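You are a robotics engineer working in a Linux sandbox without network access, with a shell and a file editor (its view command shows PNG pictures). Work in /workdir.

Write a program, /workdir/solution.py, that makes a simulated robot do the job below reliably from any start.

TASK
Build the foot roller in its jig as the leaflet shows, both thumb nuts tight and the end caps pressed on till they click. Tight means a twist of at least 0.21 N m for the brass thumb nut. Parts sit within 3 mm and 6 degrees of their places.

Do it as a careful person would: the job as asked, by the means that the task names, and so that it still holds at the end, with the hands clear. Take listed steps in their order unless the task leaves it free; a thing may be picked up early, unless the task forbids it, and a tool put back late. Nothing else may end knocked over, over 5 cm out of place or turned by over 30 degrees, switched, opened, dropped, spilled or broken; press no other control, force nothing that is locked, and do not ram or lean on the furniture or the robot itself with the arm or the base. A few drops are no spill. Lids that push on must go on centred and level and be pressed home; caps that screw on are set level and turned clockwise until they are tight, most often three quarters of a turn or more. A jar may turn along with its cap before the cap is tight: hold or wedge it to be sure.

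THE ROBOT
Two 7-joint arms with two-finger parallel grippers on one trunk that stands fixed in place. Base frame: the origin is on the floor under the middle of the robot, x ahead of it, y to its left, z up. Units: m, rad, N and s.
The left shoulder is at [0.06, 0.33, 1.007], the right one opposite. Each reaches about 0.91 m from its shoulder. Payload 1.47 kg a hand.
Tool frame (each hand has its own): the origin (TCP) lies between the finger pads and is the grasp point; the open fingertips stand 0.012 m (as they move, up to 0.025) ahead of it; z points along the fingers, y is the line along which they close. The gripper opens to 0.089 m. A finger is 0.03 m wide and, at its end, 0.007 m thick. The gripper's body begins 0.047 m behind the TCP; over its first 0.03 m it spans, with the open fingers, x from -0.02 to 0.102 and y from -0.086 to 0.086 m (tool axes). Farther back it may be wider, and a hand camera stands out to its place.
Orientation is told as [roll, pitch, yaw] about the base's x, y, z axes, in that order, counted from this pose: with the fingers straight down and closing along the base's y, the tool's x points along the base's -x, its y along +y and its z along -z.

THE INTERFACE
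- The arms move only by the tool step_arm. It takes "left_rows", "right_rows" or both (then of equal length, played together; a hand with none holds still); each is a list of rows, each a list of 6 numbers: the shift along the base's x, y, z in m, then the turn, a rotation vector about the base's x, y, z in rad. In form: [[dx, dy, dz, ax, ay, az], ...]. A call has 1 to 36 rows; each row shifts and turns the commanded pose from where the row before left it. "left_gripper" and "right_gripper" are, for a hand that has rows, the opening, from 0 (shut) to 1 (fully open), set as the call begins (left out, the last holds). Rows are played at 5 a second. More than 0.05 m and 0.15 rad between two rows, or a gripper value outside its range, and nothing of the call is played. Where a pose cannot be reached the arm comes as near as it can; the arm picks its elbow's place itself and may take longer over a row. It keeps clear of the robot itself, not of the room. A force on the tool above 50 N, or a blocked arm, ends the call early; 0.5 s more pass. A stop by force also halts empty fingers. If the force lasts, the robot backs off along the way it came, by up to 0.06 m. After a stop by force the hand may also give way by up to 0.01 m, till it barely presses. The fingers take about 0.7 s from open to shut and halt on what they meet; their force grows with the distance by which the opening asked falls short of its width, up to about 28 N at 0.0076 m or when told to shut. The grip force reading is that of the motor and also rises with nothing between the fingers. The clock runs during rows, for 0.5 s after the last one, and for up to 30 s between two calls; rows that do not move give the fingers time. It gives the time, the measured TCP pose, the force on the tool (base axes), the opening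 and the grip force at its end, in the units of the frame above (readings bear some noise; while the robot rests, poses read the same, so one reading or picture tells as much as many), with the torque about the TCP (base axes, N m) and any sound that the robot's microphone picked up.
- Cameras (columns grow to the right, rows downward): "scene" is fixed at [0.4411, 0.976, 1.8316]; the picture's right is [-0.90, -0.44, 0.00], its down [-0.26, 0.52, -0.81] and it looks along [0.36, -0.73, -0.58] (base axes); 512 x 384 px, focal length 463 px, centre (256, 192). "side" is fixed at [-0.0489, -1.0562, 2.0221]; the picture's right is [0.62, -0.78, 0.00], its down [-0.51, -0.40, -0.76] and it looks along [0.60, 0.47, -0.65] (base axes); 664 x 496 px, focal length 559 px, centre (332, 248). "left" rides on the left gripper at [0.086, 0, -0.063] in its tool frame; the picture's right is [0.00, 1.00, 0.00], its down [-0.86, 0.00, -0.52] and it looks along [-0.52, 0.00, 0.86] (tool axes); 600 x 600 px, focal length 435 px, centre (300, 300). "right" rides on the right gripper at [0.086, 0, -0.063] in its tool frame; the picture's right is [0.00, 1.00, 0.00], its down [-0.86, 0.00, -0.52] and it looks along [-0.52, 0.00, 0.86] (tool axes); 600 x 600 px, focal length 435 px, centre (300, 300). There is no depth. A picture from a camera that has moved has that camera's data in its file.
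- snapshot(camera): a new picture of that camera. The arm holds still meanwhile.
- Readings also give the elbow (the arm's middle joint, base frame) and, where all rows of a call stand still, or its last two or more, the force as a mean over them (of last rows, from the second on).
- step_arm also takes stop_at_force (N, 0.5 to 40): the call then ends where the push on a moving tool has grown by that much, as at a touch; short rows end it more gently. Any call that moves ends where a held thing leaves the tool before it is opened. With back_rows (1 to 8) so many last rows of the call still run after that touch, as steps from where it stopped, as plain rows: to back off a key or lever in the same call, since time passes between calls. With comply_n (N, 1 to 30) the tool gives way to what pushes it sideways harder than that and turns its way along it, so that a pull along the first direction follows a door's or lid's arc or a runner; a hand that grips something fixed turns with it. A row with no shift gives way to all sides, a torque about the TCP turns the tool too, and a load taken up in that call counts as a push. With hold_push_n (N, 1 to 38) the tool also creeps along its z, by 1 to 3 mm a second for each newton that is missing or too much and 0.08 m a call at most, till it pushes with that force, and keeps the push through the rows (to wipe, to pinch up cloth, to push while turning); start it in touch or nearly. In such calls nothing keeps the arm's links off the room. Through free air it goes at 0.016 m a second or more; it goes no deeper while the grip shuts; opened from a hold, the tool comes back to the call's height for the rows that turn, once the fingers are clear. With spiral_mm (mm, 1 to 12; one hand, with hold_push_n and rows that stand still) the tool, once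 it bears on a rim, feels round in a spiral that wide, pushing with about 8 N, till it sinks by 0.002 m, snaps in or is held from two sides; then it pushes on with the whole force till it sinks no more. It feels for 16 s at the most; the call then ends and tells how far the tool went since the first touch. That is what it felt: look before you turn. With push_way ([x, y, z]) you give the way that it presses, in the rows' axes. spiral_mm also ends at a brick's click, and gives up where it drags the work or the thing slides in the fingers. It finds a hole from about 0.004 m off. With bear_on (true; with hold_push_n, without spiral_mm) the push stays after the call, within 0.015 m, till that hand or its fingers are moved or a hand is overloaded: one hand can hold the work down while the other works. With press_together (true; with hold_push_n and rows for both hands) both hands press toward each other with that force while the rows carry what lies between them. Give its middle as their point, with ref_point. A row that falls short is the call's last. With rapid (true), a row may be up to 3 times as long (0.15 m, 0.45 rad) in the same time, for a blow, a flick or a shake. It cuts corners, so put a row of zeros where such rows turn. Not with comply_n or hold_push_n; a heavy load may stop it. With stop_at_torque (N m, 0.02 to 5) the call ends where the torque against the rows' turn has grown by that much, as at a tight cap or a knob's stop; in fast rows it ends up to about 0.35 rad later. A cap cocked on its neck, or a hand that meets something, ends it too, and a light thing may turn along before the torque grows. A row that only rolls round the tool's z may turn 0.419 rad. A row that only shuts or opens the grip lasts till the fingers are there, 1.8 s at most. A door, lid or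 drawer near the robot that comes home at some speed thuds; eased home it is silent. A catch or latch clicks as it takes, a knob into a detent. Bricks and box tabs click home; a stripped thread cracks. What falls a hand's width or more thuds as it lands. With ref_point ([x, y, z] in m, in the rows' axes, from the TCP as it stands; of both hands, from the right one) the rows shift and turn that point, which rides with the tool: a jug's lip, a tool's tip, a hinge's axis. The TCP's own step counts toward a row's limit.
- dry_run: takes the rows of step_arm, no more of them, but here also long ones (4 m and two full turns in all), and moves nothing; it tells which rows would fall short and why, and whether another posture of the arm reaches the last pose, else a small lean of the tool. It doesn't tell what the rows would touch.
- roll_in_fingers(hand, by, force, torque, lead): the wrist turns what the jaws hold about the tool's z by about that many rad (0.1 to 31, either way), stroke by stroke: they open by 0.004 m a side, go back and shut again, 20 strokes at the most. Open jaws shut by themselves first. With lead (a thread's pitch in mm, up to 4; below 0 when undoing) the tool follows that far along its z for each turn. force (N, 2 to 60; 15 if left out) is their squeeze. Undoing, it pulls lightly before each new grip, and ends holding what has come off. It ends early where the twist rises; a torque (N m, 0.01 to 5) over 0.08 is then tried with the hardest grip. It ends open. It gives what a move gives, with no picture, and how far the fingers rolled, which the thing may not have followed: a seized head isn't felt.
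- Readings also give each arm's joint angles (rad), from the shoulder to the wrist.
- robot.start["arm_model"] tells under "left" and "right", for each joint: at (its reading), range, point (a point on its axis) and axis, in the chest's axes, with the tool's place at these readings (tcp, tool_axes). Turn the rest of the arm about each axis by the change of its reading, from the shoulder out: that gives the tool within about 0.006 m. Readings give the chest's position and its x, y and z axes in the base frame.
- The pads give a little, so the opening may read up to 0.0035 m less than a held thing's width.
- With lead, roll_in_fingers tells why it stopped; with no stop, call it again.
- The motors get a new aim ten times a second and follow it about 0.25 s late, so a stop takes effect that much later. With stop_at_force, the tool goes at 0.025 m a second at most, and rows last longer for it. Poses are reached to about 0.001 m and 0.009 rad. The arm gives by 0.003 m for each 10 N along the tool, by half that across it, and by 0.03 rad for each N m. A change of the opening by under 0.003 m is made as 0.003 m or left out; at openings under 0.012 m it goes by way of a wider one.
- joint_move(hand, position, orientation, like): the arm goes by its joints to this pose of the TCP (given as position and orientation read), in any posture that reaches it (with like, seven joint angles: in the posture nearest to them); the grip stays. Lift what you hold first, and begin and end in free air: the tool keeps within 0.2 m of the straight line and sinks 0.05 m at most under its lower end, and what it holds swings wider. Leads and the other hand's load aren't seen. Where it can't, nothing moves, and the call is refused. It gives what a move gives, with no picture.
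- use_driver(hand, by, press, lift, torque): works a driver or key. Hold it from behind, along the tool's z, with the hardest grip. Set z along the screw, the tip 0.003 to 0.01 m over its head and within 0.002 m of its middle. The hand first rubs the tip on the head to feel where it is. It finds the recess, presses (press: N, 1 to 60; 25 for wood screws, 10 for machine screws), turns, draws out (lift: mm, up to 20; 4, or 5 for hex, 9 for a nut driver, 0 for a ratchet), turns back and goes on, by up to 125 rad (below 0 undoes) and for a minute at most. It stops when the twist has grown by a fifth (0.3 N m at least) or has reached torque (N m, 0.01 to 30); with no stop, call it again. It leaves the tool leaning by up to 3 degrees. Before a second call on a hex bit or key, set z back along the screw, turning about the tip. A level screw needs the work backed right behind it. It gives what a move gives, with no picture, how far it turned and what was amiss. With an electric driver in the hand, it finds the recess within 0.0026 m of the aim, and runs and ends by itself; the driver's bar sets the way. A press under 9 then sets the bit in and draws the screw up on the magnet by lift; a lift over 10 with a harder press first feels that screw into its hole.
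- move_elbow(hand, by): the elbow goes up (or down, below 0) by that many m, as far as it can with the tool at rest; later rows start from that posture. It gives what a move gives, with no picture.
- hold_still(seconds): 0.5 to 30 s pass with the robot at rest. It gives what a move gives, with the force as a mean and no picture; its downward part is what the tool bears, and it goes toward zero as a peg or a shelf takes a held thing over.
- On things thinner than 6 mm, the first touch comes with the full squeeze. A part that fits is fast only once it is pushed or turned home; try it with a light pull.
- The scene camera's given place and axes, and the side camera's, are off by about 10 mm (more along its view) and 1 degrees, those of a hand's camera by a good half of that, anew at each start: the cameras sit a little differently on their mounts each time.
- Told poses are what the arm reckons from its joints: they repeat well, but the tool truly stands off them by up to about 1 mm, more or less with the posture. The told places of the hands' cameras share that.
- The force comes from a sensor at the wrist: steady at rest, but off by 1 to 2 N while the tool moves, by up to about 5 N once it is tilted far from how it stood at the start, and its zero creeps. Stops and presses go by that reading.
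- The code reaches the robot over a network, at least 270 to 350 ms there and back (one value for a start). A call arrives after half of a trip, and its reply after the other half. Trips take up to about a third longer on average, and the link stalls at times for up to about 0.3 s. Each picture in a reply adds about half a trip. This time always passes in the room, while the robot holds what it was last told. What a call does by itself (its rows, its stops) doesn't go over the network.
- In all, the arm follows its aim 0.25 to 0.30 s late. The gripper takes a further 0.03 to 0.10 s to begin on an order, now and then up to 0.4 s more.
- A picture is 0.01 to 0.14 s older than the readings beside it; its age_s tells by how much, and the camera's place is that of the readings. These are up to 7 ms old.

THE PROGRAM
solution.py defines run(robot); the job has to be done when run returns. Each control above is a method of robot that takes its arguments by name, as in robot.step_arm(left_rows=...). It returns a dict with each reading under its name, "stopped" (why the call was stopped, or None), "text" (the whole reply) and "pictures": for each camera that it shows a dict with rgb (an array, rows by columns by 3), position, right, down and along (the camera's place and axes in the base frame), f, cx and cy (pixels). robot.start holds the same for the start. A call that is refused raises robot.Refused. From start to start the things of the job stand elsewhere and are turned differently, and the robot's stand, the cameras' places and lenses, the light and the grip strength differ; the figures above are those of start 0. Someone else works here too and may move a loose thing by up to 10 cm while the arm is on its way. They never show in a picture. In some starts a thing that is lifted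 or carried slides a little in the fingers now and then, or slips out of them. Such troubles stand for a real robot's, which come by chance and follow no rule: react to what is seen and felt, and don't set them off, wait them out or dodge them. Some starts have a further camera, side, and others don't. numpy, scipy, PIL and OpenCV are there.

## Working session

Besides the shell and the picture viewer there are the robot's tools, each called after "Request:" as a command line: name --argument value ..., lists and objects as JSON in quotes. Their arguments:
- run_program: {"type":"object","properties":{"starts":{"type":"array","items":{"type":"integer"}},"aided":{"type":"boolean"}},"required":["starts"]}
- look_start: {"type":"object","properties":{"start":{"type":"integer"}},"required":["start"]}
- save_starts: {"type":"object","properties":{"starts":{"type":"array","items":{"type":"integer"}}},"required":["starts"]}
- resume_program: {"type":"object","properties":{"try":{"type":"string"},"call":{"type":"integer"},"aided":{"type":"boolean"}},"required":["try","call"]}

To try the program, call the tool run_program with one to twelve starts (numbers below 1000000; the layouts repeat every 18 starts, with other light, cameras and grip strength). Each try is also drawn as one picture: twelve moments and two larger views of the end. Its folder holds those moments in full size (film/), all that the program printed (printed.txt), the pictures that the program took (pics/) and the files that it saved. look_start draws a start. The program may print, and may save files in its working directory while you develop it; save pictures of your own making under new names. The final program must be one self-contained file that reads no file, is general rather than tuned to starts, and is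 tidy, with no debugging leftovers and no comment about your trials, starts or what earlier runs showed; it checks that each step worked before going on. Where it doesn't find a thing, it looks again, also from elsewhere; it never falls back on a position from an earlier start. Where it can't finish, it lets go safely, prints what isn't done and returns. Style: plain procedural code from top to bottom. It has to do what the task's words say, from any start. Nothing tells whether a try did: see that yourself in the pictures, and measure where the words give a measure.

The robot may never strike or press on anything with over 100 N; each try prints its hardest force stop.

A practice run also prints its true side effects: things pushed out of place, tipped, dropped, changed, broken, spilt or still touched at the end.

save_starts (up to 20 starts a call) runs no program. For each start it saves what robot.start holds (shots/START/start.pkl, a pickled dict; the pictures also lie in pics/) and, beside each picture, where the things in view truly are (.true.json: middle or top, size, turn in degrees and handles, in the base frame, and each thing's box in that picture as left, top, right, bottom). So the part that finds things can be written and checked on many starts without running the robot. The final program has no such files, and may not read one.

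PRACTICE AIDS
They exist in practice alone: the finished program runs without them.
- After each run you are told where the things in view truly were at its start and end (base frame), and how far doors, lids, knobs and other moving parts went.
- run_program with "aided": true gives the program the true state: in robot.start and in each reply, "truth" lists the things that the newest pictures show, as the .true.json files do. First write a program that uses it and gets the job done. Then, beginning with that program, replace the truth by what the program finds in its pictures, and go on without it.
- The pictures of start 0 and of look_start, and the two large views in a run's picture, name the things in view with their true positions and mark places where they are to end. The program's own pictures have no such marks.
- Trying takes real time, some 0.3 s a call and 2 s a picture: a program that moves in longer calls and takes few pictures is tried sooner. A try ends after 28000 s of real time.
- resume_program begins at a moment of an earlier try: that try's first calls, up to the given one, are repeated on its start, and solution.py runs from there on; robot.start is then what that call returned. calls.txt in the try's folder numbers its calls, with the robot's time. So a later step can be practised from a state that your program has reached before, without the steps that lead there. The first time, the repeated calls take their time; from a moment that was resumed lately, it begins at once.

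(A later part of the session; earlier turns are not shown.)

```bash
cd /workdir && L=runs/015_start0/log.txt; sed -n '712,780p;1205,1262p' $L | grep -v "< fly\|joint\|search" | cut -c1-190 | sed 's/ STOP stopped in row/ STOP/; s/(.....* hand): the force.*//' | grep -v "> \(pick_up\|put_on\|inspect\|bring\)"
```

```text
 761.6     < plan_move bar P(0.7594 -0.5034 0.7574|z -0.00 -0.00 1.00|x -0.00 1.00 0.00) = (right,P(-0.0073 0.0000 0.0213|z 0.56 -0.00 -0.83|x -0.83 0.00 -0.56),P(0.6044 -0.1989 0.7480|z 0.0
 764.2       . r step_ 1 g0.0660 0.6481 -0.5782 0.9952 F [1.3, 1.0, -0.5] Tz -0.07 w 0.066 0.0 
 770.4         . r step_ 10  0.7592 -0.4977 0.8295 F [0.7, -0.6, 0.3] Tz -0.02 w 0.066 0.1 
 770.4       measure bar v83 d [ 0.54 -0.58  0.13] rot [0. 0. 0.] score 0.99 P(0.7599 -0.5039 0.7575|z -0.00 -0.00 1.00|x -0.00 1.00 0.00)
 772.2       . r step_ 2  0.7598 -0.4979 0.8269 F [0.7, -0.6, 0.1] Tz -0.05 w 0.066 0.0 
 775.6       . r step_ 13  0.7598 -0.4976 0.7789 F [0.9, -0.3, 0.2] Tz -0.06 w 0.066 0.0 
 777.4       . r step_ 1 g0.0000 0.7597 -0.4977 0.7788 F [0.7, -0.7, 0.2] Tz -0.01 w 0.05 28.0 
 777.4       measure bar v84 d [ 0.02 -0.78  0.1 ] rot [ 0.    -0.    -0.002] score 0.98 P(0.7596 -0.5043 0.7576|z -0.00 0.01 1.00|x 0.00 1.00 -0.01)
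 777.4     < pick_up = P(-0.0065 -0.0000 0.0216|z 0.56 -0.00 -0.83|x -0.83 -0.00 -0.56)
 777.4     > lay_down right bar P(-0.0065 -0.0000 0.0216|z 0.56 -0.00 -0.83|x -0.83 -0.00 -0.56) P(0.6044 -0.1989 0.7480|z 0.00 0.00 1.00|x 0.00 1.00 0.00)
 781.3         . r step_ 12  0.7452 -0.4939 0.9941 F [1.0, -0.4, -0.6] Tz -0.06 w 0.05 27.5 
 786.4         . r step_ 11  0.6040 -0.1923 0.7984 F [0.8, -0.8, -0.9] Tz -0.04 w 0.05 27.4 
 789.6       . r step_ 15  0.6045 -0.1924 0.7704 F [0.9, -0.6, 0.1] Tz -0.05 w 0.05 28.1 STOP 12 
 790.9       . r step_ 1 g0.0580 0.6045 -0.1924 0.7704 F [0.6, -0.6, 0.3] Tz -0.03 w 0.0585 0.1 
 790.9     < lay_down = None
 790.9   < bring = None
 790.9     > examine bar P(0.6044 -0.1989 0.7480|z 0.00 0.00 1.00|x 0.00 1.00 0.00) P(0.7294 -0.1989 0.8925|z 0.00 0.00 1.00|x -0.01 1.00 0.00)
 794.4         . r step_ 13  0.6045 -0.1921 0.9933 F [0.9, -0.5, 0.2] Tz -0.05 w 0.0585 0.0 
 801.4       < fit_loose_part bar P(0.6035 -0.1995 0.7570|z 0.00 0.00 1.00|x 0.00 1.00 0.00) = (P(0.6040 -0.1991 0.7490|z -0.00 -0.00 1.00|x -0.00 1.00 0.00),0.9305) cpu 0.1
 801.4     < examine = P(0.6040 -0.1991 0.7490|z -0.00 -0.00 1.00|x -0.00 1.00 0.00)
 801.4     < plan_move bar P(0.6040 -0.1991 0.7490|z -0.00 -0.00 1.00|x -0.00 1.00 0.00) = (right,P(-0.0073 0.0000 0.0213|z 0.56 -0.00 -0.83|x 0.83 -0.00 0.56),None) cpu 0.2
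 803.8       . r step_ 1 g0.0660 0.5396 -0.3159 0.9943 F [1.3, 0.9, -0.6] Tz -0.02 w 0.0665 0.1 
 808.7         . r step_ 10  0.6045 -0.2050 0.8202 F [-0.1, 0.7, 0.5] Tz 0.03 w 0.0665 0.1 
 808.7       measure bar v87 d [ 1.14 -0.43  0.11] rot [-0.     0.     0.001] score 0.99 P(0.6052 -0.1995 0.7492|z -0.00 -0.00 1.00|x -0.00 1.00 0.00)
 810.5       . r step_ 2  0.6049 -0.2057 0.8194 F [0.1, 0.8, 0.3] Tz 0.04 w 0.0665 0.0 
 814.2       . r step_ 14  0.6052 -0.2059 0.7710 F [0.1, 1.0, 0.3] Tz 0.05 w 0.0665 0.1 
 816.2       . r step_ 1 g0.0000 0.6052 -0.2060 0.7713 F [0.1, 0.8, 0.3] Tz 0.04 w 0.05 28.0 
 816.2       measure bar v88 d [-0.01  0.31 -0.01] rot [-0.  0. -0.] score 1.00 P(0.6049 -0.1995 0.7491|z 0.00 -0.00 1.00|x -0.01 1.00 0.00)
 816.2     < pick_up = P(-0.0072 -0.0000 0.0218|z 0.56 -0.00 -0.83|x 0.83 0.00 0.56)
 820.3           . r step_ 13  0.6045 -0.2058 0.9934 F [-0.2, 0.9, -0.9] Tz 0.02 w 0.05 27.9 
 821.7         < measure_rods {v89} (0,1,2,3) = True P(0.7299 -0.1988 0.0002|z 0.00 0.00 1.00|x -0.00 1.00 0.00) 1.5752 cpu 0.0
 821.7         measure bar v89 d [ 0.33  0.05 -0.33] rot [ 0.    -0.006 -0.   ] score 0.93 P(0.6652 -0.2581 0.9720|z 0.00 0.00 1.00|x -0.01 1.00 -0.00)
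 821.7       < inspect = P(-0.0072 -0.0000 0.0218|z 0.56 -0.00 -0.83|x 0.83 0.00 0.56)
 821.7       > feel_down right bar P(0.7299 -0.2052 0.9153|z -0.00 0.56 -0.83|x -0.00 0.83 0.56) ((0,0,0))
 824.5         . r step_ 5  0.7296 -0.2048 0.9933 F [0.0, 0.8, -0.4] Tz 0.03 w 0.05 27.7 
 825.9         . r step_ 3  0.7296 -0.2054 0.9461 F [-0.1, 0.6, -0.8] Tz 0.02 w 0.05 27.7 
 827.2         . r step_ 2  0.7305 -0.2045 0.9479 F [-0.5, 1.1, -0.6] Tz -0.03 w 0.05 27.8 
 828.5         . r step_ 2  0.7297 -0.2061 0.9461 F [-0.1, 1.0, -0.5] Tz 0.03 w 0.05 28.0 
 829.8         . r step_ 2  0.7303 -0.2047 0.9471 F [0.4, 0.9, -0.6] Tz 0.07 w 0.05 27.7 
 834.5         . r step_ 19  0.7305 -0.2045 0.9158 F [-1.4, 0.7, 4.3] Tz -0.08 w 0.05 27.5 
 834.5       < feel_down = True
 836.1       . r step_ 1 g0.0580 0.7305 -0.2045 0.9157 F [-0.1, 0.8, 0.6] Tz 0.03 w 0.0585 0.0 
 836.1     < put_on = True
 836.1   < bring = right
 836.1   > is_in_place right bar 0 0.893
 838.0       . r step_ 5  0.7298 -0.2040 0.9902 F [0.0, 0.7, 0.8] Tz 0.04 w 0.0585 0.1 
 842.2   < is_in_place = True
 842.2 < fit_part = right
1550.5         . r step_ 10  0.5840 -0.5211 0.8306 F [0.5, 0.8, -0.3] Tz -0.05 w 0.0332 0.0 
1550.5       measure cap v106 d [ 0.25 -0.86 -0.1 ] rot [ 0.  0. -0.] score 0.98 P(0.5870 -0.5212 0.7569|z 0.00 -0.00 1.00|x 1.00 0.07 -0.00)
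1552.3       . r step_ 2  0.5849 -0.5201 0.8285 F [0.6, 0.8, 0.1] Tz -0.05 w 0.0332 0.1 
1555.8       . r step_ 13  0.5848 -0.5198 0.7804 F [0.6, 0.7, -0.1] Tz -0.04 w 0.0332 0.0 
1557.0       . r step_ 1 g0.0000 0.5851 -0.5202 0.7809 F [1.1, 0.7, 1.6] Tz -0.04 w 0.018 28.1 
1557.0       measure cap v107 d [-0.64  0.16 -0.09] rot [ 0.  0. -0.] score 0.76 P(0.5869 -0.5215 0.7568|z 0.00 0.00 1.00|x 0.97 -0.26 -0.00)
1557.0     < pick_up = P(-0.0113 0.0000 0.0222|z 0.52 -0.00 -0.85|x 0.85 0.00 0.52)
1560.9           . r step_ 12  0.5841 -0.5207 0.9924 F [0.5, 0.5, -0.4] Tz -0.02 w 0.018 28.3 
1564.2           . r step_ 3  0.6493 -0.1979 0.9721 F [0.3, 1.2, 0.0] Tz -0.04 w 0.018 28.2 
1564.2         < measure_rods {v108} (1,2) = True P(0.7292 -0.1985 -0.0002|z 0.00 0.00 1.00|x -0.00 1.00 0.00) 1.5729 cpu 0.0
1564.2         measure cap v108 d [ 0.17 -0.1   0.01] rot [-0.    -0.071 -0.   ] score 0.92 P(0.6517 -0.1968 0.9471|z 0.07 0.02 1.00|x 0.96 0.26 -0.07)
1564.2       < inspect = P(-0.0113 0.0000 0.0222|z 0.52 -0.00 -0.85|x 0.85 0.00 0.52)
1564.2       > feel_down right cap P(0.7273 -0.1760 0.9346|z 0.50 0.14 -0.85|x 0.82 0.22 0.52) ((0,0,0))
1566.7         . r step_ 5  0.7274 -0.1756 0.9715 F [0.3, 0.9, -0.5] Tz -0.03 w 0.018 28.0 
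1568.0         . r step_ 2  0.7266 -0.1761 0.9494 F [0.4, 1.3, -0.2] Tz -0.05 w 0.018 27.4 
1569.3         . r step_ 2  0.7283 -0.1761 0.9488 F [0.4, 0.9, -0.4] Tz -0.02 w 0.018 27.8 
1570.5         . r step_ 2  0.7267 -0.1753 0.9496 F [0.5, 1.0, 0.0] Tz -0.03 w 0.018 27.8 
1571.8         . r step_ 2  0.7274 -0.1763 0.9489 F [0.3, 0.7, -0.2] Tz -0.01 w 0.018 28.0 
1574.7         . r step_ 10  0.7278 -0.1760 0.9348 F [-0.2, 0.8, 3.2] Tz -0.01 w 0.018 28.4 
1574.7       < feel_down = True
1575.9       . r step_ 1 g0.0260 0.7274 -0.1763 0.9316 F [0.4, 1.0, -0.2] Tz -0.03 w 0.026 0.1 
1575.9     < put_on = True
1575.9   < bring = right
1575.9   > is_in_place right cap 1 0.91
1577.8       . r step_ 5  0.7272 -0.1767 0.9938 F [0.3, 1.1, -0.2] Tz -0.04 w 0.026 0.0 
1580.3   < is_in_place = True
1580.3 < fit_part = right
1580.3 > press_cap right 1
1582.4   . r step_ 1 g0.0000 0.5594 -0.1754 0.9953 F [0.9, 1.5, -0.7] Tz -0.12 w 0.0 23.0 
1586.5     . r step_ 3  0.7271 -0.1765 0.9607 F [0.4, 0.9, -0.3] Tz -0.03 w 0.0 22.7 
1587.8   . r step_ 2  0.7287 -0.1758 0.9499 F [0.5, 1.0, -0.2] Tz -0.03 w 0.0 22.6 
1589.1   . r step_ 2  0.7281 -0.1761 0.9499 F [0.5, 1.1, -0.5] Tz -0.03 w 0.0 22.5 
1590.3   . r step_ 2  0.7281 -0.1760 0.9498 F [0.4, 1.3, -0.5] Tz -0.04 w 0.0 22.2 
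1591.8   . r step_ 3  0.7281 -0.1760 0.9498 F [0.4, 1.3, -0.6] Tz -0.05 w 0.0 22.8 
1593.3   . r step_ 3  0.7281 -0.1755 0.9477 F [0.4, 1.3, -0.4] Tz -0.05 w 0.0 21.8 
1594.8   . r step_ 3  0.7282 -0.1755 0.9476 F [0.3, 1.1, 1.5] Tz -0.03 w 0.0 22.1 
1596.2   . r step_ 3  0.7282 -0.1755 0.9475 F [0.2, 1.4, 3.0] Tz -0.06 w 0.0 21.9 
1597.7   . r step_ 3  0.7283 -0.1754 0.9475 F [-0.1, 1.2, 4.2] Tz -0.05 w 0.0 21.4 
1599.2   . r step_ 3  0.7280 -0.1755 0.9474 F [0.4, 1.2, 5.0] Tz -0.03 w 0.0 21.6 
1600.6   . r step_ 3  0.7283 -0.1754 0.9474 F [-0.4, 1.1, 6.0] Tz -0.03 w 0.0 21.6 
1602.1   . r step_ 3  0.7282 -0.1754 0.9473 F [-0.5, 1.5, 6.6] Tz -0.04 w 0.0 22.4 
1603.6   . r step_ 3  0.7283 -0.1754 0.9472 F [-0.9, 1.2, 8.6] Tz -0.04 w 0.0 22.3 
1605.0   . r step_ 3  0.7283 -0.1756 0.9472 F [-1.3, 1.5, 9.5] Tz -0.05 w 0.0 22.0 
1606.5   . r step_ 3  0.7283 -0.1754 0.9472 F [-2.6, 0.7, 11.6] Tz -0.03 w 0.0 21.6 
1608.0   . r step_ 3  0.7283 -0.1754 0.9471 F [-2.7, 0.9, 12.3] Tz -0.05 w 0.0 22.1 
1609.4   . r step_ 3  0.7279 -0.1755 0.9462 F [-0.4, 0.9, 11.6] Tz -0.01 w 0.0 22.0  || heard: snap
1610.9   . r step_ 3  0.7270 -0.1756 0.9463 F [1.8, 1.9, 2.2] Tz -0.04 w 0.0 22.5 
1610.9 < press_cap = None
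```

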